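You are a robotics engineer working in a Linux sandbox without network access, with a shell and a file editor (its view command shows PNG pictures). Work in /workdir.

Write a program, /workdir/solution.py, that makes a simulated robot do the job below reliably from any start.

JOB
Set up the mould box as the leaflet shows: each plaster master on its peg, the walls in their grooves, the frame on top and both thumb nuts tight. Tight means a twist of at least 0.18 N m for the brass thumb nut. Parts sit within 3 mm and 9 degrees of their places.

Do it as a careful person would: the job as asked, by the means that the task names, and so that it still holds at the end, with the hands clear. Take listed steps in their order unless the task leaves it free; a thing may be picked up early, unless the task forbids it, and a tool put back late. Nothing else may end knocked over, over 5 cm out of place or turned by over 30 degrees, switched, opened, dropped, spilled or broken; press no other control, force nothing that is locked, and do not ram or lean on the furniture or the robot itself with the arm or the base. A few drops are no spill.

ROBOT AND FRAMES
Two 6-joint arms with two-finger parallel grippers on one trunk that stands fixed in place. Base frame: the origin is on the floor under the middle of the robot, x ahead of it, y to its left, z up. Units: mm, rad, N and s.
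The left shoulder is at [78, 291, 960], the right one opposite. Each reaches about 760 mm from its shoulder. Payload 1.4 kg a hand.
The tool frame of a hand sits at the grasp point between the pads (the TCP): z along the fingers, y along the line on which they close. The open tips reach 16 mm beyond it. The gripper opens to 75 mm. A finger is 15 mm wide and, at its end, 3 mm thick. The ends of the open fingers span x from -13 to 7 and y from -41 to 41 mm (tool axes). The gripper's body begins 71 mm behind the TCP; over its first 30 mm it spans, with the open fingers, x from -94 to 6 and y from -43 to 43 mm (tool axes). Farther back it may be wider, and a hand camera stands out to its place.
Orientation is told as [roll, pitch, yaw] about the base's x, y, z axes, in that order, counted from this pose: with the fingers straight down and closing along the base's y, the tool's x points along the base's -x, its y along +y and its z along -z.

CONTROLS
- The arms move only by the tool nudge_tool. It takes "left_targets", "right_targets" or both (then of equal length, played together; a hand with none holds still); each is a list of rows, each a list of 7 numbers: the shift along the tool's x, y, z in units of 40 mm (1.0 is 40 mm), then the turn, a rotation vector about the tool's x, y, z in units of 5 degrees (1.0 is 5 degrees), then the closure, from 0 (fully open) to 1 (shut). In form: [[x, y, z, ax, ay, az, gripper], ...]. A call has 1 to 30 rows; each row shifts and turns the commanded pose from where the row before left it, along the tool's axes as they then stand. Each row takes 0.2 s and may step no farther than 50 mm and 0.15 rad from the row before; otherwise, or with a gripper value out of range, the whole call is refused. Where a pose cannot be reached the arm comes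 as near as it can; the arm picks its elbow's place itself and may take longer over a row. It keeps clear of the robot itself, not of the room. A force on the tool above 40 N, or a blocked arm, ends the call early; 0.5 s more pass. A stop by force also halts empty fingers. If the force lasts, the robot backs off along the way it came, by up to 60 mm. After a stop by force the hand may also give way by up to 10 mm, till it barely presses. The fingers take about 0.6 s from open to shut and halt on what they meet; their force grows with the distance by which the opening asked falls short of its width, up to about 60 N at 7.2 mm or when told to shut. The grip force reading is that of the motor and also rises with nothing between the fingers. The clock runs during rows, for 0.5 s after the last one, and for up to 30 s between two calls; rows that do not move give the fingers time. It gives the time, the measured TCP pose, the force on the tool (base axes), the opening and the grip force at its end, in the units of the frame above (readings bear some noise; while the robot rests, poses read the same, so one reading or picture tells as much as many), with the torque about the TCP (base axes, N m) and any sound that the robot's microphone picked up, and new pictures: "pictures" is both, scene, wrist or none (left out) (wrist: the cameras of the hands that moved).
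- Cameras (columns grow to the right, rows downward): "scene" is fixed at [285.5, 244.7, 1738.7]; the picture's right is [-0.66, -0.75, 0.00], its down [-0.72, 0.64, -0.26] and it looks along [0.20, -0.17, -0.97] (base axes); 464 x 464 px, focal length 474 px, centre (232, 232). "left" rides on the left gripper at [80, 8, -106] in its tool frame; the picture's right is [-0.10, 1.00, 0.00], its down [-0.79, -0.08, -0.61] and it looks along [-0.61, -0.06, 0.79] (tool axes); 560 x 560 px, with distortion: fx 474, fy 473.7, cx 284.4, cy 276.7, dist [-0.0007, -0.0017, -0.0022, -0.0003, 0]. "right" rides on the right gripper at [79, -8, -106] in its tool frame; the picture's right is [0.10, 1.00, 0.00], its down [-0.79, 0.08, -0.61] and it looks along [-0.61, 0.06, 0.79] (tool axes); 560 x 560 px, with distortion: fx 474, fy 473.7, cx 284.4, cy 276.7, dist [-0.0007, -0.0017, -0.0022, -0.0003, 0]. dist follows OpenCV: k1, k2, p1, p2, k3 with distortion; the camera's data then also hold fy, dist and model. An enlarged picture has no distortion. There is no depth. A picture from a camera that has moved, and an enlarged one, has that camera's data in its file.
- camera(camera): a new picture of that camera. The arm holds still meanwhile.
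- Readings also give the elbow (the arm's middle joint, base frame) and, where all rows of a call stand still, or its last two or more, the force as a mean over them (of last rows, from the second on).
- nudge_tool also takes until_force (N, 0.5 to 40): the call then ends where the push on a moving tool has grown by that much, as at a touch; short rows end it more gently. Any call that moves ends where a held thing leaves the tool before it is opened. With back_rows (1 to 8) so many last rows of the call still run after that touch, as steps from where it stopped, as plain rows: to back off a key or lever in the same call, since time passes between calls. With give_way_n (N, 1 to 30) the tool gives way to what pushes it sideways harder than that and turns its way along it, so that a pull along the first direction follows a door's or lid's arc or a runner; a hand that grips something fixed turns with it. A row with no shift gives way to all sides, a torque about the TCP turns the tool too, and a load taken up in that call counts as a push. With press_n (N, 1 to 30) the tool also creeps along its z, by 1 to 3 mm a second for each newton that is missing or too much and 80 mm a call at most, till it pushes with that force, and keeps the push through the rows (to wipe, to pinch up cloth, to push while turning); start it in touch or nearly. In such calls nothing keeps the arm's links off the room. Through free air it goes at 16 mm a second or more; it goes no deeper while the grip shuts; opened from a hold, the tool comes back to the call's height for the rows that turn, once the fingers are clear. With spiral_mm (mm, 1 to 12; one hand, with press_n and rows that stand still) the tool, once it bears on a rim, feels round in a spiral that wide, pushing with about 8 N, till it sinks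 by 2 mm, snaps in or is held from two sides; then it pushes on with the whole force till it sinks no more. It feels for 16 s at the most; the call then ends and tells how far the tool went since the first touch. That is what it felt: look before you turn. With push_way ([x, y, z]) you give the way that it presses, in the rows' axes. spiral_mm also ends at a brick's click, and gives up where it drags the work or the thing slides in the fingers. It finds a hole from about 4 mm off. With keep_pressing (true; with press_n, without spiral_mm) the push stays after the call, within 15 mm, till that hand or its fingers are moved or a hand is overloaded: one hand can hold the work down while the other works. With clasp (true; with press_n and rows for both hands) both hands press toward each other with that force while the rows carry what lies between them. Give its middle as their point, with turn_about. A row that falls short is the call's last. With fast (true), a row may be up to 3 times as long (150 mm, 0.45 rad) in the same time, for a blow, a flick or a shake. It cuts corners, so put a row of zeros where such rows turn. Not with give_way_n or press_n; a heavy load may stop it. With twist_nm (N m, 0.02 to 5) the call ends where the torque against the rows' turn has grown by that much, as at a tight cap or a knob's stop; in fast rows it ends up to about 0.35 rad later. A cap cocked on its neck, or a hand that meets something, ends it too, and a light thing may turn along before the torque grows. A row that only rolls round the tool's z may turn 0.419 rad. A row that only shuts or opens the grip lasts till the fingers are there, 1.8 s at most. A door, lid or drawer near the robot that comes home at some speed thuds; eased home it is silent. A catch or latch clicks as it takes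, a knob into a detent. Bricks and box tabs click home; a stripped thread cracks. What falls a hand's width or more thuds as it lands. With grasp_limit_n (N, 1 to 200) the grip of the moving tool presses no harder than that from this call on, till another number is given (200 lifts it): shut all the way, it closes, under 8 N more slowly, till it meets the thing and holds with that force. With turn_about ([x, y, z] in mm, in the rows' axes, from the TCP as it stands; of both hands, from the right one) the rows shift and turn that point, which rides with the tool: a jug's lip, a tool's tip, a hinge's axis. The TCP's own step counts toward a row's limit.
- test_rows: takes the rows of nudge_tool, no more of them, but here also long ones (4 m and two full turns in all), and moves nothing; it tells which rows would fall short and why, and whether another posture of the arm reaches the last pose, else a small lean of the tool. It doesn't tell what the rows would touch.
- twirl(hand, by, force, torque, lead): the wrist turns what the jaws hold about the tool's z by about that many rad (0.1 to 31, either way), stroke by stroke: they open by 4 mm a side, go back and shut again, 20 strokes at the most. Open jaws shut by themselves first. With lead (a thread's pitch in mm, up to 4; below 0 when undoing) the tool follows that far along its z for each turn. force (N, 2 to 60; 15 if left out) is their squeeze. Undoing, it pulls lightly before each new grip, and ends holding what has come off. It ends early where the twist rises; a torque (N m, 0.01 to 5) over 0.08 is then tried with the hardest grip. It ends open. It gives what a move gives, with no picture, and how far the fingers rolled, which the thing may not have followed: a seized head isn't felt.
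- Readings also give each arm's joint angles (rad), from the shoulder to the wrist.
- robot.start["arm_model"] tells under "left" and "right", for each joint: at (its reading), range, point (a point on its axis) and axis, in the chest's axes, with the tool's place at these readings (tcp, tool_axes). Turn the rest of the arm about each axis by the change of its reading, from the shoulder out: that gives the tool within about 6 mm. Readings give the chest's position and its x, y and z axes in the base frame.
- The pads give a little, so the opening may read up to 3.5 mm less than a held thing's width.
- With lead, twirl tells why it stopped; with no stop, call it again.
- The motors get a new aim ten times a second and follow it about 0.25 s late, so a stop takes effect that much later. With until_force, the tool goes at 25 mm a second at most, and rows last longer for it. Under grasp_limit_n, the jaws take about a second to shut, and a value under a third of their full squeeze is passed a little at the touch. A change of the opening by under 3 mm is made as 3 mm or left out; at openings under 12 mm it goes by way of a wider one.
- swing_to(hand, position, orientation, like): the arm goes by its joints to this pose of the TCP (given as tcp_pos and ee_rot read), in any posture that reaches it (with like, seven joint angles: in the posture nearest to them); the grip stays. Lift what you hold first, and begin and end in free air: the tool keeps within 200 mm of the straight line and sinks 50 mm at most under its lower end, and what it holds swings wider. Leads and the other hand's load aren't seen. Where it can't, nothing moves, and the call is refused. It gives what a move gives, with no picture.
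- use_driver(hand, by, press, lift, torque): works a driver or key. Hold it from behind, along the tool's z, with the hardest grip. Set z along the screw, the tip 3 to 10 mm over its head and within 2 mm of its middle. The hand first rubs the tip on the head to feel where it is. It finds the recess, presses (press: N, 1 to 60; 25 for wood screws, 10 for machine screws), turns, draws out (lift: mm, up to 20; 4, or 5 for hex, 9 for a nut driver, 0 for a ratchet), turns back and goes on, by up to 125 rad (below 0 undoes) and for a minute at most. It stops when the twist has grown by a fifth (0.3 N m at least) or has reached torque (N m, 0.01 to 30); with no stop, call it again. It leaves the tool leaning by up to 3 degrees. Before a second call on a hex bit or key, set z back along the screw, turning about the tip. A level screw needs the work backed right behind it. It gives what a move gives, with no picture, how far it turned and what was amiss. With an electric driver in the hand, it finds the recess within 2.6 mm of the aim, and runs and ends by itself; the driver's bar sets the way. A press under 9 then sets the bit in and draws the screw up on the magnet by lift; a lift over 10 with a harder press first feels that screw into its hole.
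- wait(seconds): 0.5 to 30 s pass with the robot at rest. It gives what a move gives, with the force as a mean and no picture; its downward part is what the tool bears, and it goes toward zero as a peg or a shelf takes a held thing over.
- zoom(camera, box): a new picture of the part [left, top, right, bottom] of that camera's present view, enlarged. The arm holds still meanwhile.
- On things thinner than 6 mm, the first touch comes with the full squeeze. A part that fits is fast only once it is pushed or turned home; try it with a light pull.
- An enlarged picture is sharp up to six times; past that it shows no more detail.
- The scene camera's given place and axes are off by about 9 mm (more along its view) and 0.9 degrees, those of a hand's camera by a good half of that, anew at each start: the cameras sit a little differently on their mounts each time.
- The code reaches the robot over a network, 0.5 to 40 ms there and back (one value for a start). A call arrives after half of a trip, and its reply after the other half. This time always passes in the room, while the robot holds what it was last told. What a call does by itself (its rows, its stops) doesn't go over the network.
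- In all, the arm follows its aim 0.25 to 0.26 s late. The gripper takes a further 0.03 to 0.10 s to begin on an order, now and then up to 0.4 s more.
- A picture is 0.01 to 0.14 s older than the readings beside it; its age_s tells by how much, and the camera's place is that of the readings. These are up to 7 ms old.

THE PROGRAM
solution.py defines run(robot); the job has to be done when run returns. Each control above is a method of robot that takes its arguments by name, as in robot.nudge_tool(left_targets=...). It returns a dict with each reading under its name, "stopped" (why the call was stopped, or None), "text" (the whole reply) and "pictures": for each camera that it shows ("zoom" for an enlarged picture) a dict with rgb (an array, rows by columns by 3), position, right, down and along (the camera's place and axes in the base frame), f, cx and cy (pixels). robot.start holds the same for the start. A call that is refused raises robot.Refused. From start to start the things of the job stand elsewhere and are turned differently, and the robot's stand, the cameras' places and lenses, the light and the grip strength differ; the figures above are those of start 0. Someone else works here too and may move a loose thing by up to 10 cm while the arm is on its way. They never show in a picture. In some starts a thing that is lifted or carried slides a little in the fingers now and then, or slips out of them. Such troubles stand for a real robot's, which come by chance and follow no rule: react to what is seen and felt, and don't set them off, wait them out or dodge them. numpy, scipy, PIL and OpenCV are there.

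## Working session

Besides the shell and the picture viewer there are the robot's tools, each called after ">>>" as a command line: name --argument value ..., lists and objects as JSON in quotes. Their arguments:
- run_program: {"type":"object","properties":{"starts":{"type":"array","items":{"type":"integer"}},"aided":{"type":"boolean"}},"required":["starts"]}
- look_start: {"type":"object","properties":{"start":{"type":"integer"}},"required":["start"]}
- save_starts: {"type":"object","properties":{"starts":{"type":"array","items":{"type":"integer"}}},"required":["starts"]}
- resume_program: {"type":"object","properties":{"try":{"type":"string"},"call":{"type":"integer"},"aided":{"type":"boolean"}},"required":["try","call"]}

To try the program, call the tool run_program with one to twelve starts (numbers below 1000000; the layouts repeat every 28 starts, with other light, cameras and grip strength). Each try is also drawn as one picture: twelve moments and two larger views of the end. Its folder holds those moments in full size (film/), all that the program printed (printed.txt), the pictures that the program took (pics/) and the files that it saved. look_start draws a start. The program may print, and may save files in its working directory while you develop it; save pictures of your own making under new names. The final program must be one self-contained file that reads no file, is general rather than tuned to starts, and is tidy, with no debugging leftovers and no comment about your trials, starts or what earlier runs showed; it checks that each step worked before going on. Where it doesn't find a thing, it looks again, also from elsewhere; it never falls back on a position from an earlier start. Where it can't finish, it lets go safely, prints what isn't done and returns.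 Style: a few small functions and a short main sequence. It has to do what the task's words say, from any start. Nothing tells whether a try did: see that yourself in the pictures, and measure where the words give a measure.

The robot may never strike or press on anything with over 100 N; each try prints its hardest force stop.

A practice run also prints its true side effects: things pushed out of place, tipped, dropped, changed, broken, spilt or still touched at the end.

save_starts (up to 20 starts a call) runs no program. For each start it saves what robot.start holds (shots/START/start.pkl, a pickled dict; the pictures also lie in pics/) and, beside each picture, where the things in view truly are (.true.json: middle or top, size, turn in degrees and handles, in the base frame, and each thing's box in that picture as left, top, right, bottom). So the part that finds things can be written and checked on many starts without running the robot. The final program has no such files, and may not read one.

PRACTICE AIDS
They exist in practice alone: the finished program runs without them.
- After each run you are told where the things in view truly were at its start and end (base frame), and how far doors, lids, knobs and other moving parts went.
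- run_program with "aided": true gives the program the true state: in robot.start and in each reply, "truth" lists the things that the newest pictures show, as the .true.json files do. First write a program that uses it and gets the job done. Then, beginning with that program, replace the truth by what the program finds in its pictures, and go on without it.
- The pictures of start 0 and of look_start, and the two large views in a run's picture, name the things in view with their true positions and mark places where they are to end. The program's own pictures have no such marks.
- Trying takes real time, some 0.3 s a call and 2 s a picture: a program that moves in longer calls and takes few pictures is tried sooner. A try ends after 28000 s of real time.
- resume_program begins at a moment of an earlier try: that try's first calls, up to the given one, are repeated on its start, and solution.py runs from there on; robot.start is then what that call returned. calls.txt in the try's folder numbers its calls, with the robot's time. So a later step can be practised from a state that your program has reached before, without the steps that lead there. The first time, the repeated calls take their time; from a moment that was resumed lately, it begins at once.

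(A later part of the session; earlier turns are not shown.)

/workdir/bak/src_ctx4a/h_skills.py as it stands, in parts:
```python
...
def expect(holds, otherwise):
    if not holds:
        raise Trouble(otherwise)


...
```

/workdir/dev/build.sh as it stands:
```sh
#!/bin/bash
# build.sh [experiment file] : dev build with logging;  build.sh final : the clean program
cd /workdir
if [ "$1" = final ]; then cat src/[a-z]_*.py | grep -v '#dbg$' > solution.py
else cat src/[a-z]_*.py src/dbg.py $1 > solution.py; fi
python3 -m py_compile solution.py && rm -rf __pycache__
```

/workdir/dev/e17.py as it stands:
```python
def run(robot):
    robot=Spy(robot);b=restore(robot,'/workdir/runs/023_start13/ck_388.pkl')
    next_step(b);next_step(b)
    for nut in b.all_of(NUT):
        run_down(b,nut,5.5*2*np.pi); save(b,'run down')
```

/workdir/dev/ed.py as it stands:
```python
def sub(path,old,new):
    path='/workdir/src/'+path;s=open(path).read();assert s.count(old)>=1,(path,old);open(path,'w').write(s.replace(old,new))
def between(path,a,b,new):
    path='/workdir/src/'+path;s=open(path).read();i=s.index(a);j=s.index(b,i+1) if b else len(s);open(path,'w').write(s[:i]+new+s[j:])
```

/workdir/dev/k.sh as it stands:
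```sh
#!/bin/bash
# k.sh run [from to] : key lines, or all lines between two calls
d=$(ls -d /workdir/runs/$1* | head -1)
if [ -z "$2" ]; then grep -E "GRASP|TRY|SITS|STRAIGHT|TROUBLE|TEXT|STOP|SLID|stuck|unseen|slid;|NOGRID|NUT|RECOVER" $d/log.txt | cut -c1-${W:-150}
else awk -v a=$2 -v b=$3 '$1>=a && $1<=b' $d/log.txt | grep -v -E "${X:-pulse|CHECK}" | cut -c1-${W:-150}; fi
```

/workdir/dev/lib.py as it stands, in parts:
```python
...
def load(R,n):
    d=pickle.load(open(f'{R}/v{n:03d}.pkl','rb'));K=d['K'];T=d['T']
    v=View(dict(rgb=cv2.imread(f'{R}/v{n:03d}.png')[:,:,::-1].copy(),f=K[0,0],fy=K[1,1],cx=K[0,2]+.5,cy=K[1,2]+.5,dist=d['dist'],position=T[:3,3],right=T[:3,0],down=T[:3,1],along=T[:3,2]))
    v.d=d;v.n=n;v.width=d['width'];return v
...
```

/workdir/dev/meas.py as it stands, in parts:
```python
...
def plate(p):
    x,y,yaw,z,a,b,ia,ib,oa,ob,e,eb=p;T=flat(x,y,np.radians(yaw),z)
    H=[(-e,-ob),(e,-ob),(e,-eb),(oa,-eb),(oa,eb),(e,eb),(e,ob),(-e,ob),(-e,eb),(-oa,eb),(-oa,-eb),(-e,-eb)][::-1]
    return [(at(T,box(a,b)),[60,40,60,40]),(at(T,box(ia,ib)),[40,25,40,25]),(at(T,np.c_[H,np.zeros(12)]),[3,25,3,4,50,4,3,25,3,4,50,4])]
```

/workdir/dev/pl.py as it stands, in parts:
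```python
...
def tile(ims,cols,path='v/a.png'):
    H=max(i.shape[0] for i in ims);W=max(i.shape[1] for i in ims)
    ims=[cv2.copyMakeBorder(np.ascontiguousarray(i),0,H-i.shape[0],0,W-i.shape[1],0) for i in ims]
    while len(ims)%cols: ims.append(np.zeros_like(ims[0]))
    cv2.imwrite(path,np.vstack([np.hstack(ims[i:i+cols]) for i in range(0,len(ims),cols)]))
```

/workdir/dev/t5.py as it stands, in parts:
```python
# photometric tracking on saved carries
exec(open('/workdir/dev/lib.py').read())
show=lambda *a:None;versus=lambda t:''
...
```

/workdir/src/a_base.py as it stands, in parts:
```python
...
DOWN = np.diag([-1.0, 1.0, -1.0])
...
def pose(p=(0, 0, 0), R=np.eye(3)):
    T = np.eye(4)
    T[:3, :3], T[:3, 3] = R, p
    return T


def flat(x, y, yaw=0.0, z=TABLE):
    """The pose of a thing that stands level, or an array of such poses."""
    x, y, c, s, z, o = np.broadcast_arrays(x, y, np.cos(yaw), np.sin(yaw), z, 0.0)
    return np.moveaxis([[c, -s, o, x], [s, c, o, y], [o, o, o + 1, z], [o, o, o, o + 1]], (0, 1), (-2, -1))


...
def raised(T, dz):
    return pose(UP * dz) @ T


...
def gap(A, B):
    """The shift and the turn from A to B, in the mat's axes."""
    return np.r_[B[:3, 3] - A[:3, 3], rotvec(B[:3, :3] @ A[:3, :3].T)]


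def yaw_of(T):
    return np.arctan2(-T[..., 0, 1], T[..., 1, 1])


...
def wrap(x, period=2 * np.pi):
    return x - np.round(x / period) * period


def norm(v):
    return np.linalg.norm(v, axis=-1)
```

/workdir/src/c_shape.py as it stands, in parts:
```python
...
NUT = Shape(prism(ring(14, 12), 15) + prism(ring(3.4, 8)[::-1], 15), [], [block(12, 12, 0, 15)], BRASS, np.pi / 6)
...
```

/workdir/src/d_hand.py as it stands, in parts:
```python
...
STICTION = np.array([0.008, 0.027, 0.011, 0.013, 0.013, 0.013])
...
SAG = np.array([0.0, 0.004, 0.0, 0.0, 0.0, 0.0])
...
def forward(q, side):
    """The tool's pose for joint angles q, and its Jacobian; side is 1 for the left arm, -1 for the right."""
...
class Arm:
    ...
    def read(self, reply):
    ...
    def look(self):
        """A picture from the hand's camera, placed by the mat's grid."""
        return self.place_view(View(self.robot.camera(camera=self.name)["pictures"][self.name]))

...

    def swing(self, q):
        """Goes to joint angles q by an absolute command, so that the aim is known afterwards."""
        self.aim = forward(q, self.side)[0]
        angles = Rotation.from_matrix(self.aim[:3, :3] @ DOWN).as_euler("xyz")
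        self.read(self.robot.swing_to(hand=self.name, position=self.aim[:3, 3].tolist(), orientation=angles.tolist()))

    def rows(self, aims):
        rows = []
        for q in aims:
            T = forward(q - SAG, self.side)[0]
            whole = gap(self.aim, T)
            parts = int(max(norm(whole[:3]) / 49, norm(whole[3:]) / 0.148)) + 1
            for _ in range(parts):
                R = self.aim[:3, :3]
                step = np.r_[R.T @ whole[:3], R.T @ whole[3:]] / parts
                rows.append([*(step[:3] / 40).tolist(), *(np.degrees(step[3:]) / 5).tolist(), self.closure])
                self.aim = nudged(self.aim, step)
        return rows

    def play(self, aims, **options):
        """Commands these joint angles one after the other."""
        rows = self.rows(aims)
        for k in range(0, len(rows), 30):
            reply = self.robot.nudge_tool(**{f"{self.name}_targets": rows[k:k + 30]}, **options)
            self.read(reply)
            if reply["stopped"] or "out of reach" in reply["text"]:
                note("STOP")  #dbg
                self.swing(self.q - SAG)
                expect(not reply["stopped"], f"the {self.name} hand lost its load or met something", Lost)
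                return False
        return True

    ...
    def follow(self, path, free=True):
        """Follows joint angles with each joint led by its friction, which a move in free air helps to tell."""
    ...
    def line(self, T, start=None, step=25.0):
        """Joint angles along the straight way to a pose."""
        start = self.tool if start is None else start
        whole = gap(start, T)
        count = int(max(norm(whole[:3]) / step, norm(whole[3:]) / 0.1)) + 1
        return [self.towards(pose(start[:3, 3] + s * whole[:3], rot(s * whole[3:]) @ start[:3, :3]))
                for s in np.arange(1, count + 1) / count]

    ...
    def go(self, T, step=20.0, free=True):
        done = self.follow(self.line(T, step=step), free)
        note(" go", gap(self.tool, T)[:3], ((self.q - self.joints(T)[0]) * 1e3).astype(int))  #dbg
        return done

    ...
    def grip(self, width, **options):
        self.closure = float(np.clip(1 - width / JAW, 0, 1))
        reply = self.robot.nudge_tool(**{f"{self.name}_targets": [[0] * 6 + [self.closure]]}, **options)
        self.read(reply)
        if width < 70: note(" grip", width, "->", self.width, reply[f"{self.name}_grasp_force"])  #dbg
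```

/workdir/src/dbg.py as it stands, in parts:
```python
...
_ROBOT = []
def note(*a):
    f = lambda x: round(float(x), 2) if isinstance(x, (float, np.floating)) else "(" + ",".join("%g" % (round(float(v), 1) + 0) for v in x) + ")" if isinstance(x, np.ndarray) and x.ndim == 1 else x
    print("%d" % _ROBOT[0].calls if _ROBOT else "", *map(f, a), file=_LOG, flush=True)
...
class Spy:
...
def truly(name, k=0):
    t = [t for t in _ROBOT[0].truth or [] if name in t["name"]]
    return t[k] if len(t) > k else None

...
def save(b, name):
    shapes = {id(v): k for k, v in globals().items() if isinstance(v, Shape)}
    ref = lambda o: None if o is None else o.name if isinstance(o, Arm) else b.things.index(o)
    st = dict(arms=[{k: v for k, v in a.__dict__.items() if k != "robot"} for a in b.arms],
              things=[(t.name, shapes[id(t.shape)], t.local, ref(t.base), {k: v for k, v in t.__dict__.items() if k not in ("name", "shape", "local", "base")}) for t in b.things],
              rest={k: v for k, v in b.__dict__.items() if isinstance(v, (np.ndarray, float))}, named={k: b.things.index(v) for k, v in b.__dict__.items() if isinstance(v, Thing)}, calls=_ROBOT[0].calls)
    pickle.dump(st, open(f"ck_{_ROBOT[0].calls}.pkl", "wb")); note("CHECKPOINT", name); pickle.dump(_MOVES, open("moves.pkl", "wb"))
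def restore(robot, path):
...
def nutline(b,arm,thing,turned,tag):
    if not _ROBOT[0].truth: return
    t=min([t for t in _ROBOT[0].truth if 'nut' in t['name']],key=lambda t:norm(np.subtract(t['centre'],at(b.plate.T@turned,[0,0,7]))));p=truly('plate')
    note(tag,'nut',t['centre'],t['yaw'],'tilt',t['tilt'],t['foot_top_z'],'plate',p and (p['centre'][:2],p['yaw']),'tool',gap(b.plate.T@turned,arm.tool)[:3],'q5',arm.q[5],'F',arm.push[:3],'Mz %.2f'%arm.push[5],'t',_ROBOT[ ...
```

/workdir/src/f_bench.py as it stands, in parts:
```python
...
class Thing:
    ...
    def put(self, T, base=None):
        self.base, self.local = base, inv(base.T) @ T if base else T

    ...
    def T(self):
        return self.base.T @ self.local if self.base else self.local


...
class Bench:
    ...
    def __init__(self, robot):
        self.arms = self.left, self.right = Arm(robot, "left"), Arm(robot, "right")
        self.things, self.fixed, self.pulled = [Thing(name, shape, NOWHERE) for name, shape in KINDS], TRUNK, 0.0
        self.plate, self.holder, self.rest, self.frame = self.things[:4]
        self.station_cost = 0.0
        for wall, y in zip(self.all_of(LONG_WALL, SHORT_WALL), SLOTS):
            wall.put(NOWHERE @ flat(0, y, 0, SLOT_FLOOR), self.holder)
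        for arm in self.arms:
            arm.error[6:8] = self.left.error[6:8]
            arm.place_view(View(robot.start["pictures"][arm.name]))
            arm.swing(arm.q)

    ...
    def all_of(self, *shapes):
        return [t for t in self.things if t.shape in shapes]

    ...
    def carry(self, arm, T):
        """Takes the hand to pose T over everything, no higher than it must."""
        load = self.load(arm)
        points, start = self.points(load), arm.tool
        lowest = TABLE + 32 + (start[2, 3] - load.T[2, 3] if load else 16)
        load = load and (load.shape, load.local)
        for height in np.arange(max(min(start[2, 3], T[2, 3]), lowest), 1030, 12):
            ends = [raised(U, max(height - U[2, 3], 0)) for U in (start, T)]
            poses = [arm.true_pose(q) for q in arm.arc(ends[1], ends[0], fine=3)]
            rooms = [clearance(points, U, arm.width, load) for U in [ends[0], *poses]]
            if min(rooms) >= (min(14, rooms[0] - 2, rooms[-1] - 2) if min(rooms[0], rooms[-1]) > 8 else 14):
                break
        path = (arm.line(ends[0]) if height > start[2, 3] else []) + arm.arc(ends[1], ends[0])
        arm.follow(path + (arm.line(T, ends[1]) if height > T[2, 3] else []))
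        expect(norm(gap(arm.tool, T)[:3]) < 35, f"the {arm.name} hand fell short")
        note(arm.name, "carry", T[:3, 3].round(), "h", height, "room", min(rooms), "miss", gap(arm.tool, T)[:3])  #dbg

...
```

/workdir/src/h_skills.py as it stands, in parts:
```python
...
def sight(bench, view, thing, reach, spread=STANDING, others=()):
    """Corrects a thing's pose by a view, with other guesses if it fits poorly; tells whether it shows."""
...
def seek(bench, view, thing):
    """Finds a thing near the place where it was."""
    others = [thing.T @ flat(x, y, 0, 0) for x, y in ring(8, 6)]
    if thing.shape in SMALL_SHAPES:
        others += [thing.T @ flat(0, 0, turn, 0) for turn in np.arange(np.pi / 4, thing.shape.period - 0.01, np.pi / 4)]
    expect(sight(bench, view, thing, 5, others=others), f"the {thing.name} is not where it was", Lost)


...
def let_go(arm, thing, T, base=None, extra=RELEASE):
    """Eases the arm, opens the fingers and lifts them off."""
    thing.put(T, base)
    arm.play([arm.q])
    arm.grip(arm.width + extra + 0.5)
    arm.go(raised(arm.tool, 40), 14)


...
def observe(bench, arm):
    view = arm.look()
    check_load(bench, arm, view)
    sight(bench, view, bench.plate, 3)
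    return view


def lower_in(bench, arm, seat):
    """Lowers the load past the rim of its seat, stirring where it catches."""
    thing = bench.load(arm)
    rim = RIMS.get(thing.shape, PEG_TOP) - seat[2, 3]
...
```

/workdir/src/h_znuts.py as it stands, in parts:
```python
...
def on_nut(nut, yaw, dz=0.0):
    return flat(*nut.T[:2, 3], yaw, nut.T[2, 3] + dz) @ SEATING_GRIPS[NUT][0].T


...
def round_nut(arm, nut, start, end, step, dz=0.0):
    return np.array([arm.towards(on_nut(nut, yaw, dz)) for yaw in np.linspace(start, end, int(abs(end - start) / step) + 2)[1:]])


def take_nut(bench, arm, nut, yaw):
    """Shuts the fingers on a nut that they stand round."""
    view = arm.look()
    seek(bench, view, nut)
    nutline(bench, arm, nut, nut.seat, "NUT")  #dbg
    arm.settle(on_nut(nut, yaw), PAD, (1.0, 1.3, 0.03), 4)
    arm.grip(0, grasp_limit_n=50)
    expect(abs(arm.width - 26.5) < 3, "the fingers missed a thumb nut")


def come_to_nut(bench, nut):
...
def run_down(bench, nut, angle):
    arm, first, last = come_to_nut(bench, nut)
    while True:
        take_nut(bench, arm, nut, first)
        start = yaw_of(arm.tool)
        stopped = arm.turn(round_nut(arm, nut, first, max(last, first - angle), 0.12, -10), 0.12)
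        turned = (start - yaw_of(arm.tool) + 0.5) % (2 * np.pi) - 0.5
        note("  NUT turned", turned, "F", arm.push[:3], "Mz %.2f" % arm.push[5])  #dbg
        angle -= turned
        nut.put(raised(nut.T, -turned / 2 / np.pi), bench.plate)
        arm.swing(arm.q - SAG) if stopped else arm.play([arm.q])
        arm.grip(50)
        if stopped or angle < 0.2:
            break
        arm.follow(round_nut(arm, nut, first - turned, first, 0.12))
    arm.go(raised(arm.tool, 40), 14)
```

```bash
cd /workdir; grep -E "TRY|SITS|NUT|TEXT|CHECK|before|down" runs/030_start13/log.txt | cut -c1-170
```

```text
404 CHECKPOINT picked thumb nut
413   before (0.7,-0.4,10.3) (-0.4,-0.5,-0.1)
415   TRY 0 thumb nut (-0.8,-0.3,0.1) (-0.2,-0.1,-0.2) depth 7.86 F (-0.6,-1.5,-2)
416   down (-0.1,-0.7,-0.5) (-0.5,0,0.2) F (0.8,-1.3,4.7)
420   SITS thumb nut True (-0.1,-0.7,0) (0.6,0,-0.1) T[-0.6,0.9,0.5 y-14 t0]
420 CHECKPOINT seated
434 CHECKPOINT picked thumb nut
443   before (-0.9,3,9.6) (0.5,0,-0.1)
446   TRY 0 thumb nut (-1.6,3.3,8.4) (0.1,1.2,-0.2) depth -0.67 F (-0.1,-0.4,5.8)
453   before (1.7,-4.2,11.2) (-1,-0.6,-0.1)
456   TRY 1 thumb nut (1.4,-2.9,8.3) (-1.5,1.4,0.5) depth -0.86 F (6.3,-3.7,8.2)
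463   before (-0.7,0.1,9.9) (-0.2,0.2,0)
465   TRY 2 thumb nut (-0.9,-0.1,0) (-0.4,0,-0.1) depth 7.9 F (4,-3,0)
466   down (-0.8,-0.4,-0.3) (-0.4,0,0) F (3,-4.2,1.9)
470   SITS thumb nut True (0.1,-0.6,-0.2) (0.2,0,-0.2) T[0.2,1.1,0.3 y-15 t0]
470 CHECKPOINT seated
470 NUT left 1.6 -2.6
475 NUT nut [293.0, 160.0, 811.0] 172.0 tilt 0 [804.0, 819.0] plate ([344.0, 96.0], -52.0) tool (-2.6,0.3,17.2) q5 1.99 F (0.3,-1,-1.7) Mz 0.03 t 708.6
482   NUT turned 4.18 F (-0.1,-5,6.7) Mz 0.09
487 NUT nut [294.0, 160.0, 811.0] -72.0 tilt 0 [803.0, 818.0] plate ([344.0, 97.0], -52.0) tool (-2,-1.4,18.6) q5 1.99 F (0.5,-1.7,0.8) Mz 0.00 t 737.4
492   NUT turned 4.17 F (-0.8,-4.6,8.8) Mz 0.10
497 NUT nut [294.0, 160.0, 810.0] 48.0 tilt 0 [803.0, 818.0] plate ([344.0, 97.0], -52.0) tool (1.7,-2,20.4) q5 1.99 F (-2.8,-0.6,0.9) Mz -0.02 t 763.2
501   NUT turned 4.17 F (-0.1,-3.9,9.2) Mz 0.09
506 NUT nut [294.0, 160.0, 809.0] 167.0 tilt 0 [802.0, 817.0] plate ([344.0, 97.0], -52.0) tool (0.4,-1.4,19) q5 1.99 F (3.7,-2.6,-0.6) Mz -0.06 t 788.1
509   NUT turned 4.17 F (-1.1,-5.4,6.2) Mz 0.09
514 NUT nut [294.0, 160.0, 809.0] -72.0 tilt 0 [801.0, 816.0] plate ([344.0, 97.0], -52.0) tool (1.7,-2.8,18.8) q5 2.0 F (0.6,-1.1,-0.3) Mz -0.04 t 811.0
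520   NUT turned 4.17 F (-2.7,-4.9,8.5) Mz 0.11
525 NUT nut [294.0, 160.0, 808.0] 48.0 tilt 0 [801.0, 816.0] plate ([344.0, 97.0], -52.0) tool (0.1,-2.3,18.2) q5 2.0 F (3.8,-1.8,0.8) Mz -0.02 t 837.7
529   NUT turned 4.18 F (-1.1,-5.6,7.1) Mz 0.06
534 NUT nut [294.0, 160.0, 807.0] 168.0 tilt 0 [800.0, 815.0] plate ([344.0, 97.0], -52.0) tool (0.8,-2.2,17.9) q5 2.0 F (1,-1.4,-1.1) Mz -0.02 t 863.0
540   NUT turned 4.17 F (-2.4,-4.1,7) Mz 0.06
545 NUT nut [294.0, 160.0, 807.0] -72.0 tilt 0 [799.0, 814.0] plate ([344.0, 97.0], -52.0) tool (1,-2.1,17.2) q5 2.0 F (1.4,0.3,-0.6) Mz -0.04 t 892.0
550   NUT turned 4.16 F (-1.7,-4.2,8.4) Mz 0.09
555 NUT nut [294.0, 160.0, 806.0] 50.0 tilt 0 [799.0, 814.0] plate ([344.0, 97.0], -52.0) tool (0.6,-2.2,16.8) q5 2.0 F (1.6,-0.5,-0.1) Mz -0.08 t 918.8
560   NUT turned 1.17 F (-3.9,5,7.7) Mz 0.08
563 CHECKPOINT run down
563 NUT left 1.4 -2.7
568 NUT nut [394.0, 33.0, 811.0] 112.0 tilt 0 [804.0, 819.0] plate ([344.0, 97.0], -52.0) tool (0.5,-1.7,24.7) q5 1.99 F (-4.8,2.2,-1.1) Mz 0.02 t 937.2
575   NUT turned 4.07 F (3.9,-7.4,2.8) Mz 0.09
580 NUT nut [395.0, 33.0, 811.0] -121.0 tilt 0 [803.0, 818.0] plate ([345.0, 96.0], -52.0) tool (-0.3,-2.5,19) q5 1.99 F (1.9,-1,-0.5) Mz -0.08 t 966.3
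586   NUT turned 4.06 F (2.1,-6,3.2) Mz 0.10
591 NUT nut [395.0, 33.0, 810.0] 7.0 tilt 0 [803.0, 818.0] plate ([345.0, 96.0], -52.0) tool (-0.1,-2.9,18.8) q5 2.0 F (0.2,-0.4,-1.4) Mz -0.05 t 993.8
597   NUT turned 4.06 F (2.2,-5.6,1.4) Mz 0.09
602 NUT nut [395.0, 33.0, 809.0] 134.0 tilt 0 [802.0, 817.0] plate ([345.0, 96.0], -52.0) tool (0.1,-2.9,18.8) q5 2.0 F (-0.9,-0.5,-1.1) Mz -0.04 t 1022.4
609   NUT turned 4.06 F (2.1,-5.5,3) Mz 0.10
614 NUT nut [394.0, 32.0, 809.0] -100.0 tilt 0 [801.0, 816.0] plate ([344.0, 96.0], -52.0) tool (0.7,-2,18.8) q5 2.0 F (1.6,-1.1,-0.4) Mz -0.06 t 1050.3
621   NUT turned 4.06 F (2,-5.2,1.8) Mz 0.13
626 NUT nut [396.0, 31.0, 808.0] 27.0 tilt 0 [801.0, 816.0] plate ([345.0, 93.0], -51.0) tool (-0.2,-3.8,18.4) q5 2.0 F (0.5,-1.4,-0.4) Mz -0.08 t 1079.8
633   NUT turned 4.07 F (2.6,-6.1,1.6) Mz 0.11
638 NUT nut [399.0, 30.0, 807.0] 154.0 tilt 0 [800.0, 815.0] plate ([346.0, 92.0], -50.0) tool (1.5,-3.6,17.9) q5 2.0 F (-2.7,1.4,-0.5) Mz -0.08 t 1109.1
645   NUT turned 4.06 F (2.8,-5.2,2.5) Mz 0.10
650 NUT nut [403.0, 29.0, 807.0] -77.0 tilt 0 [799.0, 814.0] plate ([349.0, 89.0], -48.0) tool (4.2,-4.3,17.8) q5 2.0 F (-4,2.2,-1) Mz -0.02 t 1137.0
657   NUT turned 4.06 F (2.1,-6.4,0.9) Mz 0.10
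662 NUT nut [405.0, 28.0, 806.0] 48.0 tilt 0 [799.0, 814.0] plate ([351.0, 88.0], -48.0) tool (8.2,-5.5,16.7) q5 2.0 F (-4.7,2.1,-1.9) Mz -0.08 t 1166.7
668   NUT turned 2.05 F (-7.3,5.5,1.6) Mz 0.13
671 CHECKPOINT run down
```

```bash
cd /workdir && X=CHECK dev/k.sh 030_start13 435 466 | grep -v -E "sight|load"
```

```text
435 left carry (382,49,862) h 792.0 room 18.56 miss (2.3,-3.2,4.6)
436  VIEW 10  (1.1,1.3,-0.8)
437  go (-0.7,-4,5.5) (-8,8,8,-8,0,-7)
438  VIEW 11  (-0.6,-0.2,0.1)
439  pulse (0.1,-3.8,1.4) (5,0,0,-8,-5,5) (-5,-4,12,-9,3,-3)
440  pulse (-0.6,-2.9,2.8) (6,0,-10,10,0,4) (1,0,11,-6,0,-3)
441  pulse (2.3,-0.6,2.6) (0,0,-11,6,3,4) (0,0,10,-5,-1,-1)
442  pulse (1.7,-1.2,2.6) (0,0,-10,6,0,0) (0,0,11,-5,0,0)
443  pulse (1.9,-1.4,2.6) (0,0,-10,5,0,0) (0,0,5,4,0,0)
443   before (-0.9,3,9.6) (0.5,0,-0.1)
444  go (2.7,-1.7,-5.6) (-1,-11,-2,22,-2,-1)
444   landed (-1.1,3.1,8.1) (0.4,0.3,0) -0.24
446  VIEW 12  (0,0,1.1)
446   TRY 0 thumb nut (-1.6,3.3,8.4) (0.1,1.2,-0.2) depth -0.67 F (-0.1,-0.4,5.8)
447  go (3,-2.5,5.6) (-2,0,22,-15,-3,-5)
448  VIEW 13  (-0.1,-0.5,-1)
449  pulse (3.2,-2.1,2.6) (0,0,-11,1,0,5) (0,0,5,0,0,0)
450  pulse (1.5,-1.1,1) (0,0,0,-7,0,0) (-2,0,6,-14,0,0)
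451  pulse (-2,0,2.6) (2,0,-9,19,0,0) (-2,0,9,-17,0,-1)
452  pulse (-1.6,-0.3,2.6) (2,0,-9,17,0,2) (1,0,-3,8,0,0)
453  pulse (1.3,0.1,-1) (0,0,0,-4,4,0) (0,0,0,-18,0,0)
453   before (1.7,-4.2,11.2) (-1,-0.6,-0.1)
454  go (-2.5,1.8,-5.4) (-5,-10,-1,-4,-14,-1)
454   landed (0.7,-3.3,7.9) (-1.2,0.5,0.2) -0.22
456  VIEW 14  (1.5,1.5,1)
456   TRY 1 thumb nut (1.4,-2.9,8.3) (-1.5,1.4,0.5) depth -0.86 F (6.3,-3.7,8.2)
457  go (-0.4,-2,1.8) (-3,-8,20,-20,1,-7)
458  VIEW 15  (-0.9,-0.7,-1.1)
459  pulse (0.2,-1.2,-1.1) (0,8,-8,4,-4,6) (-1,2,8,-6,-1,-1)
460  pulse (1,-1.2,2.8) (0,0,-10,8,-2,0) (0,0,11,-3,0,0)
461  pulse (2.2,-1.9,2.5) (0,0,-10,2,-1,0) (0,0,0,6,1,0)
462  pulse (1.2,-1,-0.1) (0,0,0,-6,0,0) (0,0,12,-13,0,0)
463  pulse (0.5,-0.7,2.9) (0,0,-11,11,-1,0) (0,0,2,-4,-1,0)
463   before (-0.7,0.1,9.9) (-0.2,0.2,0)
464  go (-0.7,-0.9,2.6) (-3,-2,15,-19,0,-2)
464   landed (0.2,0.2,-0.1) (-0.4,-0.1,0) 7.96
465  VIEW 16  (-0.8,-0.7,0.1)
465   TRY 2 thumb nut (-0.9,-0.1,0) (-0.4,0,-0.1) depth 7.9 F (4,-3,0)
466  go (-0.3,0.1,-3.7) (0,-11,3,0,-1,0)
466   down (-0.8,-0.4,-0.3) (-0.4,0,0) F (3,-4.2,1.9)
```

```bash
cd /workdir && cat dev/pl.py; python3 - <<'E'
exec(open('/workdir/dev/lib.py').read())
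ims=[]
for r in ('023_start13','030_start13','023_start7'):
  M=[m for m in pickle.load(open(f'runs/{r}/moves.pkl','rb')) if m[0]=='left']
  for j in (1,2,3):
    im=np.full((240,400,3),255,'u1')
    for y in range(-60,61,20): cv2.line(im,(0,120-2*y),(400,120-2*y),(200,200,200) if y else (0,0,0))
    for k,(name,q,last,res,lead) in enumerate(M):
        if abs(last[j])>0.005:
            s=np.sign(last[j]);y=(res[j]-s*lead[j])*1e3
            cv2.circle(im,(int(k*400/len(M)),int(120-2*y)),3,(0,0,255) if s>0 else (255,0,0),-1)
    cv2.putText(im,f'{r} j{j}',(4,16),0,.5,(0,0,0),1);ims.append(im)
tile(ims,3)
E
```

```text
import numpy as np,cv2
def jet(c,lo=None,hi=None):
    c=np.asarray(c,float);lo=c.min() if lo is None else lo;hi=c.max() if hi is None else hi
    return cv2.applyColorMap((np.clip((c-lo)/(hi-lo+1e-9),0,1)*255).astype('u1')[:,None],cv2.COLORMAP_JET)[:,0]
def scat(x,y,c=None,yl=None,xl=None,W=560,H=400,title='',r=1,line=False):
    x=np.asarray(x,float);y=np.asarray(y,float)
    im=np.full((H,W,3),255,'u1');xl=xl or (x.min(),x.max()+1e-9);yl=yl or (y.min(),y.max()+1e-9)
    U=lambda x:40+(x-xl[0])/(xl[1]-xl[0])*(W-50);V=lambda y:H-20-(y-yl[0])/(yl[1]-yl[0])*(H-40)
    for t in np.linspace(*xl,6): cv2.line(im,(int(U(t)),20),(int(U(t)),H-20),(220,220,220));cv2.putText(im,'%.4g'%t,(int(U(t))-15,H-5),0,.4,(0,0,0))
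    for t in np.linspace(*yl,5): cv2.line(im,(40,int(V(t))),(W-10,int(V(t))),(220,220,220));cv2.putText(im,'%.3g'%t,(0,int(V(t))+4),0,.4,(0,0,0))
    col=jet(c) if c is not None else np.zeros((len(x),3))
    if line: cv2.polylines(im,[np.c_[U(x),V(y)].astype(int)],False,(170,170,170))
    for a,b,k in zip(U(x),V(y),col): cv2.circle(im,(int(a),int(b)),r-1 if r==1 else r,tuple(int(v) for v in k),-1)
    cv2.putText(im,title,(45,14),0,.5,(0,0,0))
    return im
def tile(ims,cols,path='v/a.png'):
    H=max(i.shape[0] for i in ims);W=max(i.shape[1] for i in ims)
    ims=[cv2.copyMakeBorder(np.ascontiguousarray(i),0,H-i.shape[0],0,W-i.shape[1],0) for i in ims]
    while len(ims)%cols: ims.append(np.zeros_like(ims[0]))
    cv2.imwrite(path,np.vstack([np.hstack(ims[i:i+cols]) for i in range(0,len(ims),cols)]))
```

View /workdir/v/a.png

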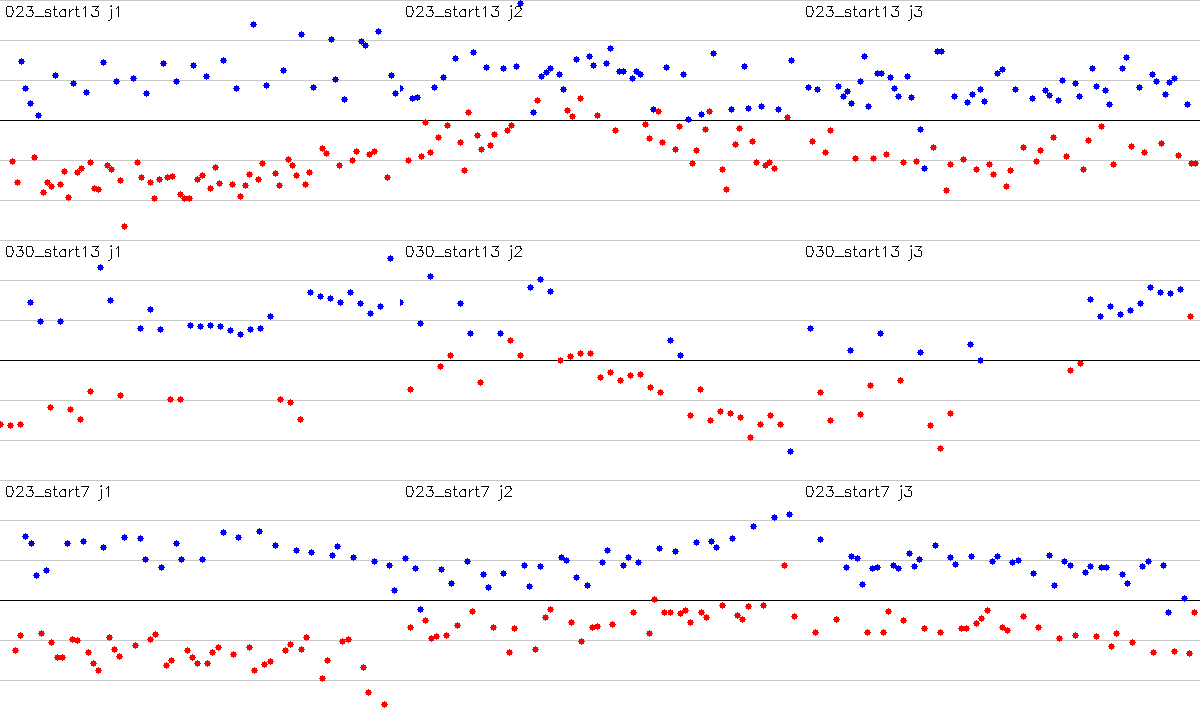

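```bash
cd /workdir && python3 - <<'E'
exec(open('/workdir/dev/ed.py').read())
between('d_hand.py','    def swing(self, q):','    def rows(','''    def ease(self):
        """Commands the pose that the arm has, in absolute terms, so that the aim is known afterwards."""
        self.aim = forward(self.q - SAG, self.side)[0]
        angles = Rotation.from_matrix(self.aim[:3, :3] @ DOWN).as_euler("xyz")
        before = self.q  #dbg
        self.read(self.robot.swing_to(hand=self.name, position=self.aim[:3, 3].tolist(), orientation=angles.tolist(),
                                      like=np.insert(self.q, 2, 0).tolist()))
        if abs(self.q - before).max() > 0.01: note(" EASE", ((self.q - before) * 1e3).astype(int))  #dbg

''')
sub('d_hand.py','self.swing(self.q - SAG)','self.ease()')
sub('f_bench.py','arm.swing(arm.q)','arm.ease()')
sub('f_bench.py','''        expect(norm(gap(arm.tool, T)[:3]) < 35,''','''        arm.ease()
        expect(norm(gap(arm.tool, T)[:3]) < 35,''')
sub('h_skills.py','    arm.play([arm.q])\n','    arm.ease()\n')
sub('h_znuts.py','arm.swing(arm.q - SAG) if stopped else arm.play([arm.q])','arm.ease()')
sub('h_znuts.py','0.12, -10), 0.12)','0.12, -16), 0.12)')
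sub('h_znuts.py','''    seek(bench, view, nut)
''','''    sight(bench, view, bench.plate, 3)
    was = nut.T
    seek(bench, view, nut)
    moved = pose(gap(was, nut.T)[:3])
    nut.put(inv(moved) @ nut.T, bench.plate)
    bench.plate.put(moved @ bench.plate.T)
''')
E
cat > dev/e17.py <<'E'
def run(robot):
    robot=Spy(robot);b=restore(robot,'/workdir/runs/030_start13/ck_671.pkl')
    for a in b.arms: a.ease(); a.kick=STICTION.copy()
    nuts=b.all_of(NUT); nut=nuts[1]
    b.plate.put(flat(353-12.3,84+16.3,np.radians(-46)))
    for n in nuts: n.put(b.plate.T@raised(n.seat,-5.5),b.plate)
    arm,first,last=come_to_nut(b,nut)
    take_nut(b,arm,nut,first); arm.grip(0,grasp_limit_n=200); save(b,'gripped')
    yaw=first
    for k in range(60):
        step=0.4 if k<5 else 0.06
        path=round_nut(arm,nut,yaw,yaw-step,0.1,-16); yaw-=step
        r=robot.nudge_tool(left_targets=arm.rows(path+np.sign(path[-1]-arm.q)*arm.lead*[0,0,0,0,0,1])); arm.read(r)
        note('NUT cmd %.3f got %.3f Mz %.2f'%(first-yaw,wrap(first-yaw_of(arm.tool)-2)+2,arm.push[5]),arm.push[:3],arm.width,gap(on_nut(nut,yaw),arm.tool)[:3])
        if k%6==5 or arm.push[5]>1.3: arm.look(); nutline(b,arm,nut,nut.seat,'NUT'); note('NUT frame',truly('frame'))
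        if arm.push[5]>1.3 or yaw<last or 'sound' in r['text']: break
E
dev/build.sh dev/e17.py
```

```text
(no output)
```

>>> resume_program --try "030_start13" --call 671 --aided true

```text
start 13: the program ran to its end; ended at 1231 s after 57 calls; force stops 0; side effects: mo nut1 is still touched; picture: runs/031_start13/film.png
truly, at the start (base frame, mm): grooved mould plate middle [344.0, 193.0, 776.0], turned -101.0 degrees; wall block master middle [497.0, 468.0, 749.0], turned -3.0 degrees; double step master middle [448.0, 499.0, 751.0], turned -179.0 degrees; fluted column master middle [704.0, -1.0, 752.0], turned -129.0 degrees; floor square master middle [620.0, 165.0, 746.0], turned 171.0 degrees; long mould wall middle [597.0, 382.0, 767.0], turned -83.0 degrees; short mould wall middle [514.0, 372.0, 767.0], turned -83.0 degrees; long mould wall middle [555.0, 377.0, 767.0], turned -83.0 degrees; short mould wall middle [472.0, 367.0, 767.0], turned -83.0 degrees; clamping frame middle [515.0, -75.0, 757.0], turned -85.0 degrees; brass thumb nut middle [474.0, 105.0, 747.0], turned -148.0 degrees; brass thumb nut middle [539.0, 206.0, 747.0], turned 151.0 degrees; ribbed parts rest middle [515.0, -75.0, 747.0], turned -85.0 degrees; slotted parts holder middle [535.0, 374.0, 749.0], turned -83.0 degrees; door middle [-150.0, 772.0, 999.0], turned to 0.0 degrees (shut 0.0, open 100.0)
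truly, at the end (base frame, mm): grooved mould plate middle [353.0, 84.0, 776.0], turned -46.0 degrees; wall block master middle [347.0, 115.0, 763.0], turned -47.0 degrees; double step master middle [383.0, 74.0, 765.0], turned -47.0 degrees; fluted column master middle [355.0, 54.0, 766.0], turned -147.0 degrees; floor square master middle [322.0, 94.0, 760.0], turned -47.0 degrees; long mould wall middle [324.0, 58.0, 770.0], turned 134.0 degrees; short mould wall middle [313.0, 128.0, 770.0], turned -136.0 degrees; long mould wall middle [381.0, 112.0, 770.0], turned -46.0 degrees; short mould wall middle [394.0, 42.0, 770.0], turned -136.0 degrees; clamping frame middle [353.0, 85.0, 795.0], turned -46.0 degrees; brass thumb nut middle [409.0, 26.0, 805.0], turned 55.0 degrees; ribbed parts rest middle [515.0, -75.0, 747.0], turned -85.0 degrees; slotted parts holder middle [523.0, 378.0, 749.0], turned -82.0 degrees; leaflet middle [769.0, 275.0, 873.0], turned -85.0 degrees
truly, parts that move: door turns from 0 (shut) to 100 (open) degrees: 0 at the start, 0 to 0 on the way, 0 at the end
```

```bash
cd /workdir; grep -v -E "VIEW|CHECK" runs/031_start13/log.txt | cut -c1-170; grep -A1 -B1 swing runs/031_start13/calls.txt | tail -8
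```

```text
673 NUT left 1.4 -2.7
675 left carry (397,41,874) h 864.22 room 25.0 miss (0.3,-0.4,0)
676  sight plate (0.2,0.8,0) (0,0,-0.4) s 0.77 T[0.2,1.8,0.0 y-0 t0]
677  go (0.6,1,-0.7) (1,-3,4,-5,-2,-4)
678  go (1,0.5,-0.6) (1,-6,9,-8,-1,-4)
679  sight plate (0.1,-0.1,0) (0,0,0) s 0.77 T[0.2,1.7,0.0 y-0 t0]
679  sight thumb nut (-0.6,-0.4,0) (0,0,-4.4) s 0.86 T[-0.6,0.6,0.0 y-12 t0]
679 NUT nut [409.0, 26.0, 806.0] -69.0 tilt 0 [798.0, 813.0] plate ([353.0, 84.0], -46.0) tool (-0.6,-1.1,16.1) q5 1.97 F (-1.8,1,-1) Mz -0.05 t 1194.4
680  grip 0 -> 25.9 51.3
681  grip 0 -> 25.9 51.4
682 NUT cmd 0.400 got 0.373 Mz 0.12 (-4.6,4.2,3.8) 25.9 (-0.6,-0.5,-0.4)
683 NUT cmd 0.800 got 0.773 Mz 0.05 (-7.6,5.3,4.2) 25.9 (-0.7,-0.5,-0.4)
684 NUT cmd 1.200 got 1.162 Mz 0.06 (-7.3,3.8,3.3) 25.9 (-0.7,-0.4,-0.4)
685 NUT cmd 1.600 got 1.569 Mz 0.10 (-9.3,5.4,2.9) 25.9 (-0.6,-0.6,-0.2)
686 NUT cmd 2.000 got 1.967 Mz 0.02 (-8.4,6.6,2.9) 25.9 (-0.4,-0.8,-0.1)
687 NUT cmd 2.060 got 2.034 Mz 0.13 (-3.1,1.6,3.8) 25.9 (-0.3,-0.8,0.1)
688 NUT nut [408.0, 26.0, 806.0] 175.0 tilt 0 [798.0, 813.0] plate ([353.0, 84.0], -46.0) tool (-1.2,1.3,15.7) q5 0.03 F (-3.1,1.6,3.8) Mz 0.13 t 1204.5
688 NUT frame {'name': 'clamping frame', 'centre': [353.0, 85.0, 795.0], 'size': [184.0, 92.0, 6.0], 'yaw': -46.0, 'tilt': 0, 'foot_top_z': [792.0, 798.0]}
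689 NUT cmd 2.120 got 2.091 Mz 0.09 (-8.9,7.7,3.5) 25.9 (-0.5,0.6,0.2)
690 NUT cmd 2.180 got 2.156 Mz 0.08 (-5.3,6,4) 25.9 (-0.4,0.5,0.2)
691 NUT cmd 2.240 got 2.214 Mz 0.09 (-6.9,5.9,3.9) 25.9 (-0.2,0.8,0.3)
692 NUT cmd 2.300 got 2.271 Mz 0.09 (2.6,-1,4.5) 25.9 (0,0.5,0.4)
693 NUT cmd 2.360 got 2.334 Mz 0.12 (3.6,-2.2,5.5) 25.9 (0.1,0.6,0.3)
694 NUT cmd 2.420 got 2.391 Mz 0.07 (5.9,-3.6,6.2) 25.9 (0.1,0.5,0.5)
695 NUT nut [409.0, 26.0, 805.0] 154.0 tilt 0 [798.0, 813.0] plate ([353.0, 84.0], -46.0) tool (-0.8,1.5,15.7) q5 -0.3 F (5.9,-3.6,6.2) Mz 0.07 t 1209.0
695 NUT frame {'name': 'clamping frame', 'centre': [353.0, 85.0, 795.0], 'size': [184.0, 92.0, 6.0], 'yaw': -46.0, 'tilt': 0, 'foot_top_z': [792.0, 798.0]}
696 NUT cmd 2.480 got 2.450 Mz 0.12 (5,-4.5,6.5) 25.9 (-0.2,0.7,0.2)
697 NUT cmd 2.540 got 2.513 Mz 0.09 (7.4,-5.1,7.7) 25.9 (-0.1,0.6,0.2)
698 NUT cmd 2.600 got 2.568 Mz 0.10 (1.8,-1,4.2) 25.9 (-0.1,0.6,0.2)
699 NUT cmd 2.660 got 2.635 Mz 0.09 (7.8,-6.7,7.5) 25.9 (-0.1,0.7,0.2)
700 NUT cmd 2.720 got 2.686 Mz 0.09 (2.9,-2.1,6.1) 25.9 (-0.1,0.3,0.2)
701 NUT cmd 2.780 got 2.752 Mz 0.09 (7.2,-5.5,7.5) 25.9 (-0.1,0.4,0.1)
702 NUT nut [409.0, 26.0, 805.0] 133.0 tilt 0 [798.0, 813.0] plate ([353.0, 84.0], -46.0) tool (-0.3,1.7,15.6) q5 -0.63 F (7.2,-5.5,7.5) Mz 0.09 t 1213.5
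702 NUT frame {'name': 'clamping frame', 'centre': [353.0, 85.0, 795.0], 'size': [184.0, 92.0, 6.0], 'yaw': -46.0, 'tilt': 0, 'foot_top_z': [792.0, 798.0]}
703 NUT cmd 2.840 got 2.813 Mz 0.09 (7.7,-7,7.6) 25.9 (-0.1,0.6,0.2)
704 NUT cmd 2.900 got 2.872 Mz 0.08 (6.8,-5.7,7.6) 25.9 (-0.1,0.4,0.1)
705 NUT cmd 2.960 got 2.936 Mz 0.17 (8.1,-5.3,7.5) 25.9 (-0.2,0.4,0)
706 NUT cmd 3.020 got 2.986 Mz 0.10 (3.7,-3.5,7.6) 25.9 (0,0.4,0)
707 NUT cmd 3.080 got 3.055 Mz 0.12 (7.1,-5.3,7) 25.9 (-0.1,0.4,0.1)
708 NUT cmd 3.140 got 3.111 Mz 0.12 (5,-5.4,6.7) 25.9 (0,0.4,-0.1)
709 NUT nut [409.0, 26.0, 805.0] 113.0 tilt 0 [798.0, 813.0] plate ([353.0, 84.0], -46.0) tool (0.1,1.7,15.5) q5 -0.97 F (5,-5.4,6.7) Mz 0.12 t 1218.0
709 NUT frame {'name': 'clamping frame', 'centre': [353.0, 85.0, 795.0], 'size': [184.0, 92.0, 6.0], 'yaw': -46.0, 'tilt': 0, 'foot_top_z': [792.0, 798.0]}
710 NUT cmd 3.200 got 3.170 Mz 0.15 (5.7,-5.4,7.3) 25.9 (-0.1,0.5,0.1)
711 NUT cmd 3.260 got 3.233 Mz 0.14 (4.4,-5.2,7.4) 25.9 (0,0.6,0)
712 NUT cmd 3.320 got 3.288 Mz 0.14 (5,-5.1,7.2) 25.9 (-0.2,0.7,0)
713 NUT cmd 3.380 got 3.350 Mz 0.17 (4.8,-4.9,7.7) 25.9 (-0.2,0.5,-0.2)
714 NUT cmd 3.440 got 3.402 Mz 0.19 (3.8,-4.9,7.7) 25.9 (-0.2,0.4,0)
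715 NUT cmd 3.500 got 3.476 Mz 0.16 (5.5,-5.9,7.2) 25.9 (-0.3,0.5,-0.2)
716 NUT nut [409.0, 26.0, 805.0] 92.0 tilt 0 [798.0, 813.0] plate ([353.0, 84.0], -46.0) tool (0.6,1.5,15.4) q5 -1.32 F (5.5,-5.9,7.2) Mz 0.16 t 1222.5
716 NUT frame {'name': 'clamping frame', 'centre': [353.0, 85.0, 795.0], 'size': [184.0, 92.0, 6.0], 'yaw': -46.0, 'tilt': 0, 'foot_top_z': [792.0, 798.0]}
717 NUT cmd 3.560 got 3.523 Mz 0.21 (4.4,-3.9,7.8) 25.9 (0.1,0.5,-0.1)
718 NUT cmd 3.620 got 3.586 Mz 0.20 (4.5,-4.8,7) 25.9 (0.1,0.5,-0.3)
719 NUT cmd 3.680 got 3.644 Mz 0.22 (4.3,-5.2,7.1) 25.9 (0.2,0.5,-0.2)
720 NUT cmd 3.740 got 3.707 Mz 0.21 (3.7,-3.9,7) 25.9 (0.2,0.5,-0.3)
721 NUT cmd 3.800 got 3.769 Mz 0.18 (3.8,-5.3,7.2) 25.9 (0.5,0.8,-0.4)
722 NUT cmd 3.860 got 3.831 Mz 0.21 (4.3,-4.3,7.5) 25.9 (0.4,0.5,-0.4)
723 NUT nut [409.0, 26.0, 805.0] 71.0 tilt 0 [798.0, 813.0] plate ([353.0, 84.0], -46.0) tool (0.9,1.1,15.2) q5 -1.67 F (4.3,-4.3,7.5) Mz 0.21 t 1227.0
723 NUT frame {'name': 'clamping frame', 'centre': [353.0, 85.0, 795.0], 'size': [184.0, 92.0, 6.0], 'yaw': -46.0, 'tilt': 0, 'foot_top_z': [792.0, 798.0]}
724 NUT cmd 3.920 got 3.890 Mz 0.18 (4.9,-5.1,7.9) 25.9 (0.1,0.4,-0.3)
725 NUT cmd 3.980 got 3.953 Mz 0.22 (4.3,-4.3,7) 25.9 (0.1,0.5,-0.4)
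726 NUT cmd 4.040 got 3.999 Mz 0.26 (2.8,-3.5,7) 25.9 (0.4,0.8,-0.6)
727 NUT cmd 4.100 got 4.064 Mz 0.24 (3,-3.6,7.5) 25.9 (1,1.2,-0.6)
728 NUT cmd 4.160 got 4.118 Mz 0.26 (2.5,-3,6.6) 25.9 (0.9,1.3,-0.8)
3 5.3 s nudge_tool
--
671 1184.0 s nudge_tool
672 1184.7 s swing_to
673 1185.4 s swing_to
674 1190.2 s nudge_tool
675 1190.9 s swing_to
676 1190.9 s camera
```

```bash
cd /workdir && cat > dev/e17.py <<'E'
def tighten(b,nut,top,step):
    robot=_ROBOT[0]
    arm,first,last=come_to_nut(b,nut)
    for stroke in range(4):
        take_nut(b,arm,nut,first); yaw=first; out=[]
        while yaw-step>last:
            path=round_nut(arm,nut,yaw,yaw-step,0.1,-16); yaw-=step
            r=robot.nudge_tool(left_targets=arm.rows(path+np.sign(path[-1]-arm.q)*arm.lead*[0,0,0,0,0,1])); arm.read(r)
            out.append('%.2f:%.2f'%(first-yaw,arm.push[5]))
            if arm.push[5]>top or 'crack' in r['text']: break
        note('NUT',*out, arm.width, gap(on_nut(nut,yaw),arm.tool)[:3])
        done=arm.push[5]>top or 'crack' in r['text']
        arm.ease(); note('NUT eased Mz %.2f'%arm.push[5]); arm.grip(50); arm.look(); nutline(b,arm,nut,nut.seat,'NUT'); note('NUT frame',truly('frame'))
        if done: break
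        arm.follow(round_nut(arm, nut, yaw, first, 0.12))
    arm.go(raised(arm.tool, 40), 14)
def run(robot):
    robot=Spy(robot);b=restore(robot,'/workdir/runs/030_start13/ck_671.pkl')
    for a in b.arms: a.ease(); a.kick=STICTION.copy()
    nuts=b.all_of(NUT)
    b.plate.put(flat(353-12.3,84+16.3,np.radians(-46)))
    for n in nuts: n.put(b.plate.T@raised(n.seat,-5.5),b.plate)
    tighten(b,nuts[1],0.2,0.25)
    tighten(b,nuts[0],0.45,0.2)
    tighten(b,nuts[1],0.45,0.1)
    tighten(b,nuts[0],1.4,0.1)
E
dev/build.sh dev/e17.py
```

```text
(no output)
```

>>> resume_program --try "030_start13" --call 671 --aided true

```text
start 13: the program crashed; ended at 1409 s after 204 calls; force stops 0; side effects: mo nut1 is still touched; mo frame is still touched; mo nut0 is still touched; picture: runs/032_start13/film.png
truly, at the start (base frame, mm): grooved mould plate middle [344.0, 193.0, 776.0], turned -101.0 degrees; wall block master middle [497.0, 468.0, 749.0], turned -3.0 degrees; double step master middle [448.0, 499.0, 751.0], turned -179.0 degrees; fluted column master middle [704.0, -1.0, 752.0], turned -129.0 degrees; floor square master middle [620.0, 165.0, 746.0], turned 171.0 degrees; long mould wall middle [597.0, 382.0, 767.0], turned -83.0 degrees; short mould wall middle [514.0, 372.0, 767.0], turned -83.0 degrees; long mould wall middle [555.0, 377.0, 767.0], turned -83.0 degrees; short mould wall middle [472.0, 367.0, 767.0], turned -83.0 degrees; clamping frame middle [515.0, -75.0, 757.0], turned -85.0 degrees; brass thumb nut middle [474.0, 105.0, 747.0], turned -148.0 degrees; brass thumb nut middle [539.0, 206.0, 747.0], turned 151.0 degrees; ribbed parts rest middle [515.0, -75.0, 747.0], turned -85.0 degrees; slotted parts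 holder middle [535.0, 374.0, 749.0], turned -83.0 degrees; door middle [-150.0, 772.0, 999.0], turned to 0.0 degrees (shut 0.0, open 100.0)
truly, at the end (base frame, mm): grooved mould plate middle [243.0, 76.0, 776.0], turned -142.0 degrees; wall block master middle [275.0, 78.0, 768.0], turned -142.0 degrees; double step master middle [231.0, 47.0, 763.0], turned -142.0 degrees; fluted column master middle [214.0, 76.0, 761.0], turned 117.0 degrees; floor square master middle [257.0, 106.0, 762.0], turned -143.0 degrees; long mould wall middle [220.0, 107.0, 766.0], turned 38.0 degrees; long mould wall middle [266.0, 45.0, 773.0], turned -142.0 degrees; short mould wall middle [197.0, 40.0, 762.0], turned 127.0 degrees; clamping frame middle [239.0, 75.0, 794.0], turned -142.0 degrees; brass thumb nut middle [302.0, 125.0, 814.0], turned -127.0 degrees; brass thumb nut middle [174.0, 27.0, 794.0], turned -59.0 degrees; ribbed parts rest middle [515.0, -75.0, 747.0], turned -85.0 degrees; slotted parts holder middle [523.0, 378.0, 749.0], turned -82.0 degrees; leaflet middle [769.0, 275.0, 873.0], turned -85.0 degrees
truly, parts that move: door turns from 0 (shut) to 100 (open) degrees: 0 at the start, 0 to 0 on the way, 0 at the end
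Traceback (most recent call last):
  File "solution.py", line 1858, in run
    tighten(b,nuts[0],1.4,0.1)
    ~~~~~~~^^^^^^^^^^^^^^^^^^^
  File "solution.py", line 1837, in tighten
    take_nut(b,arm,nut,first); yaw=first; out=[]
    ~~~~~~~~^^^^^^^^^^^^^^^^^
  File "solution.py", line 1618, in take_nut
    seek(bench, view, nut)
    ~~~~^^^^^^^^^^^^^^^^^^
  File "solution.py", line 1328, in seek
    expect(sight(bench, view, thing, 5, others=others), f"the {thing.name} is not where it was", Lost)
    ~~~~~~^^^^^^^^^^^^^^^^^^^^^^^^^^^^^^^^^^^^^^^^^^^^^^^^^^^^^^^^^^^^^^^^^^^^^^^^^^^^^^^^^^^^^^^^^^^^
  File "solution.py", line 35, in expect
    raise kind(otherwise)
<run_path>.Lost: the thumb nut is not where it was
```

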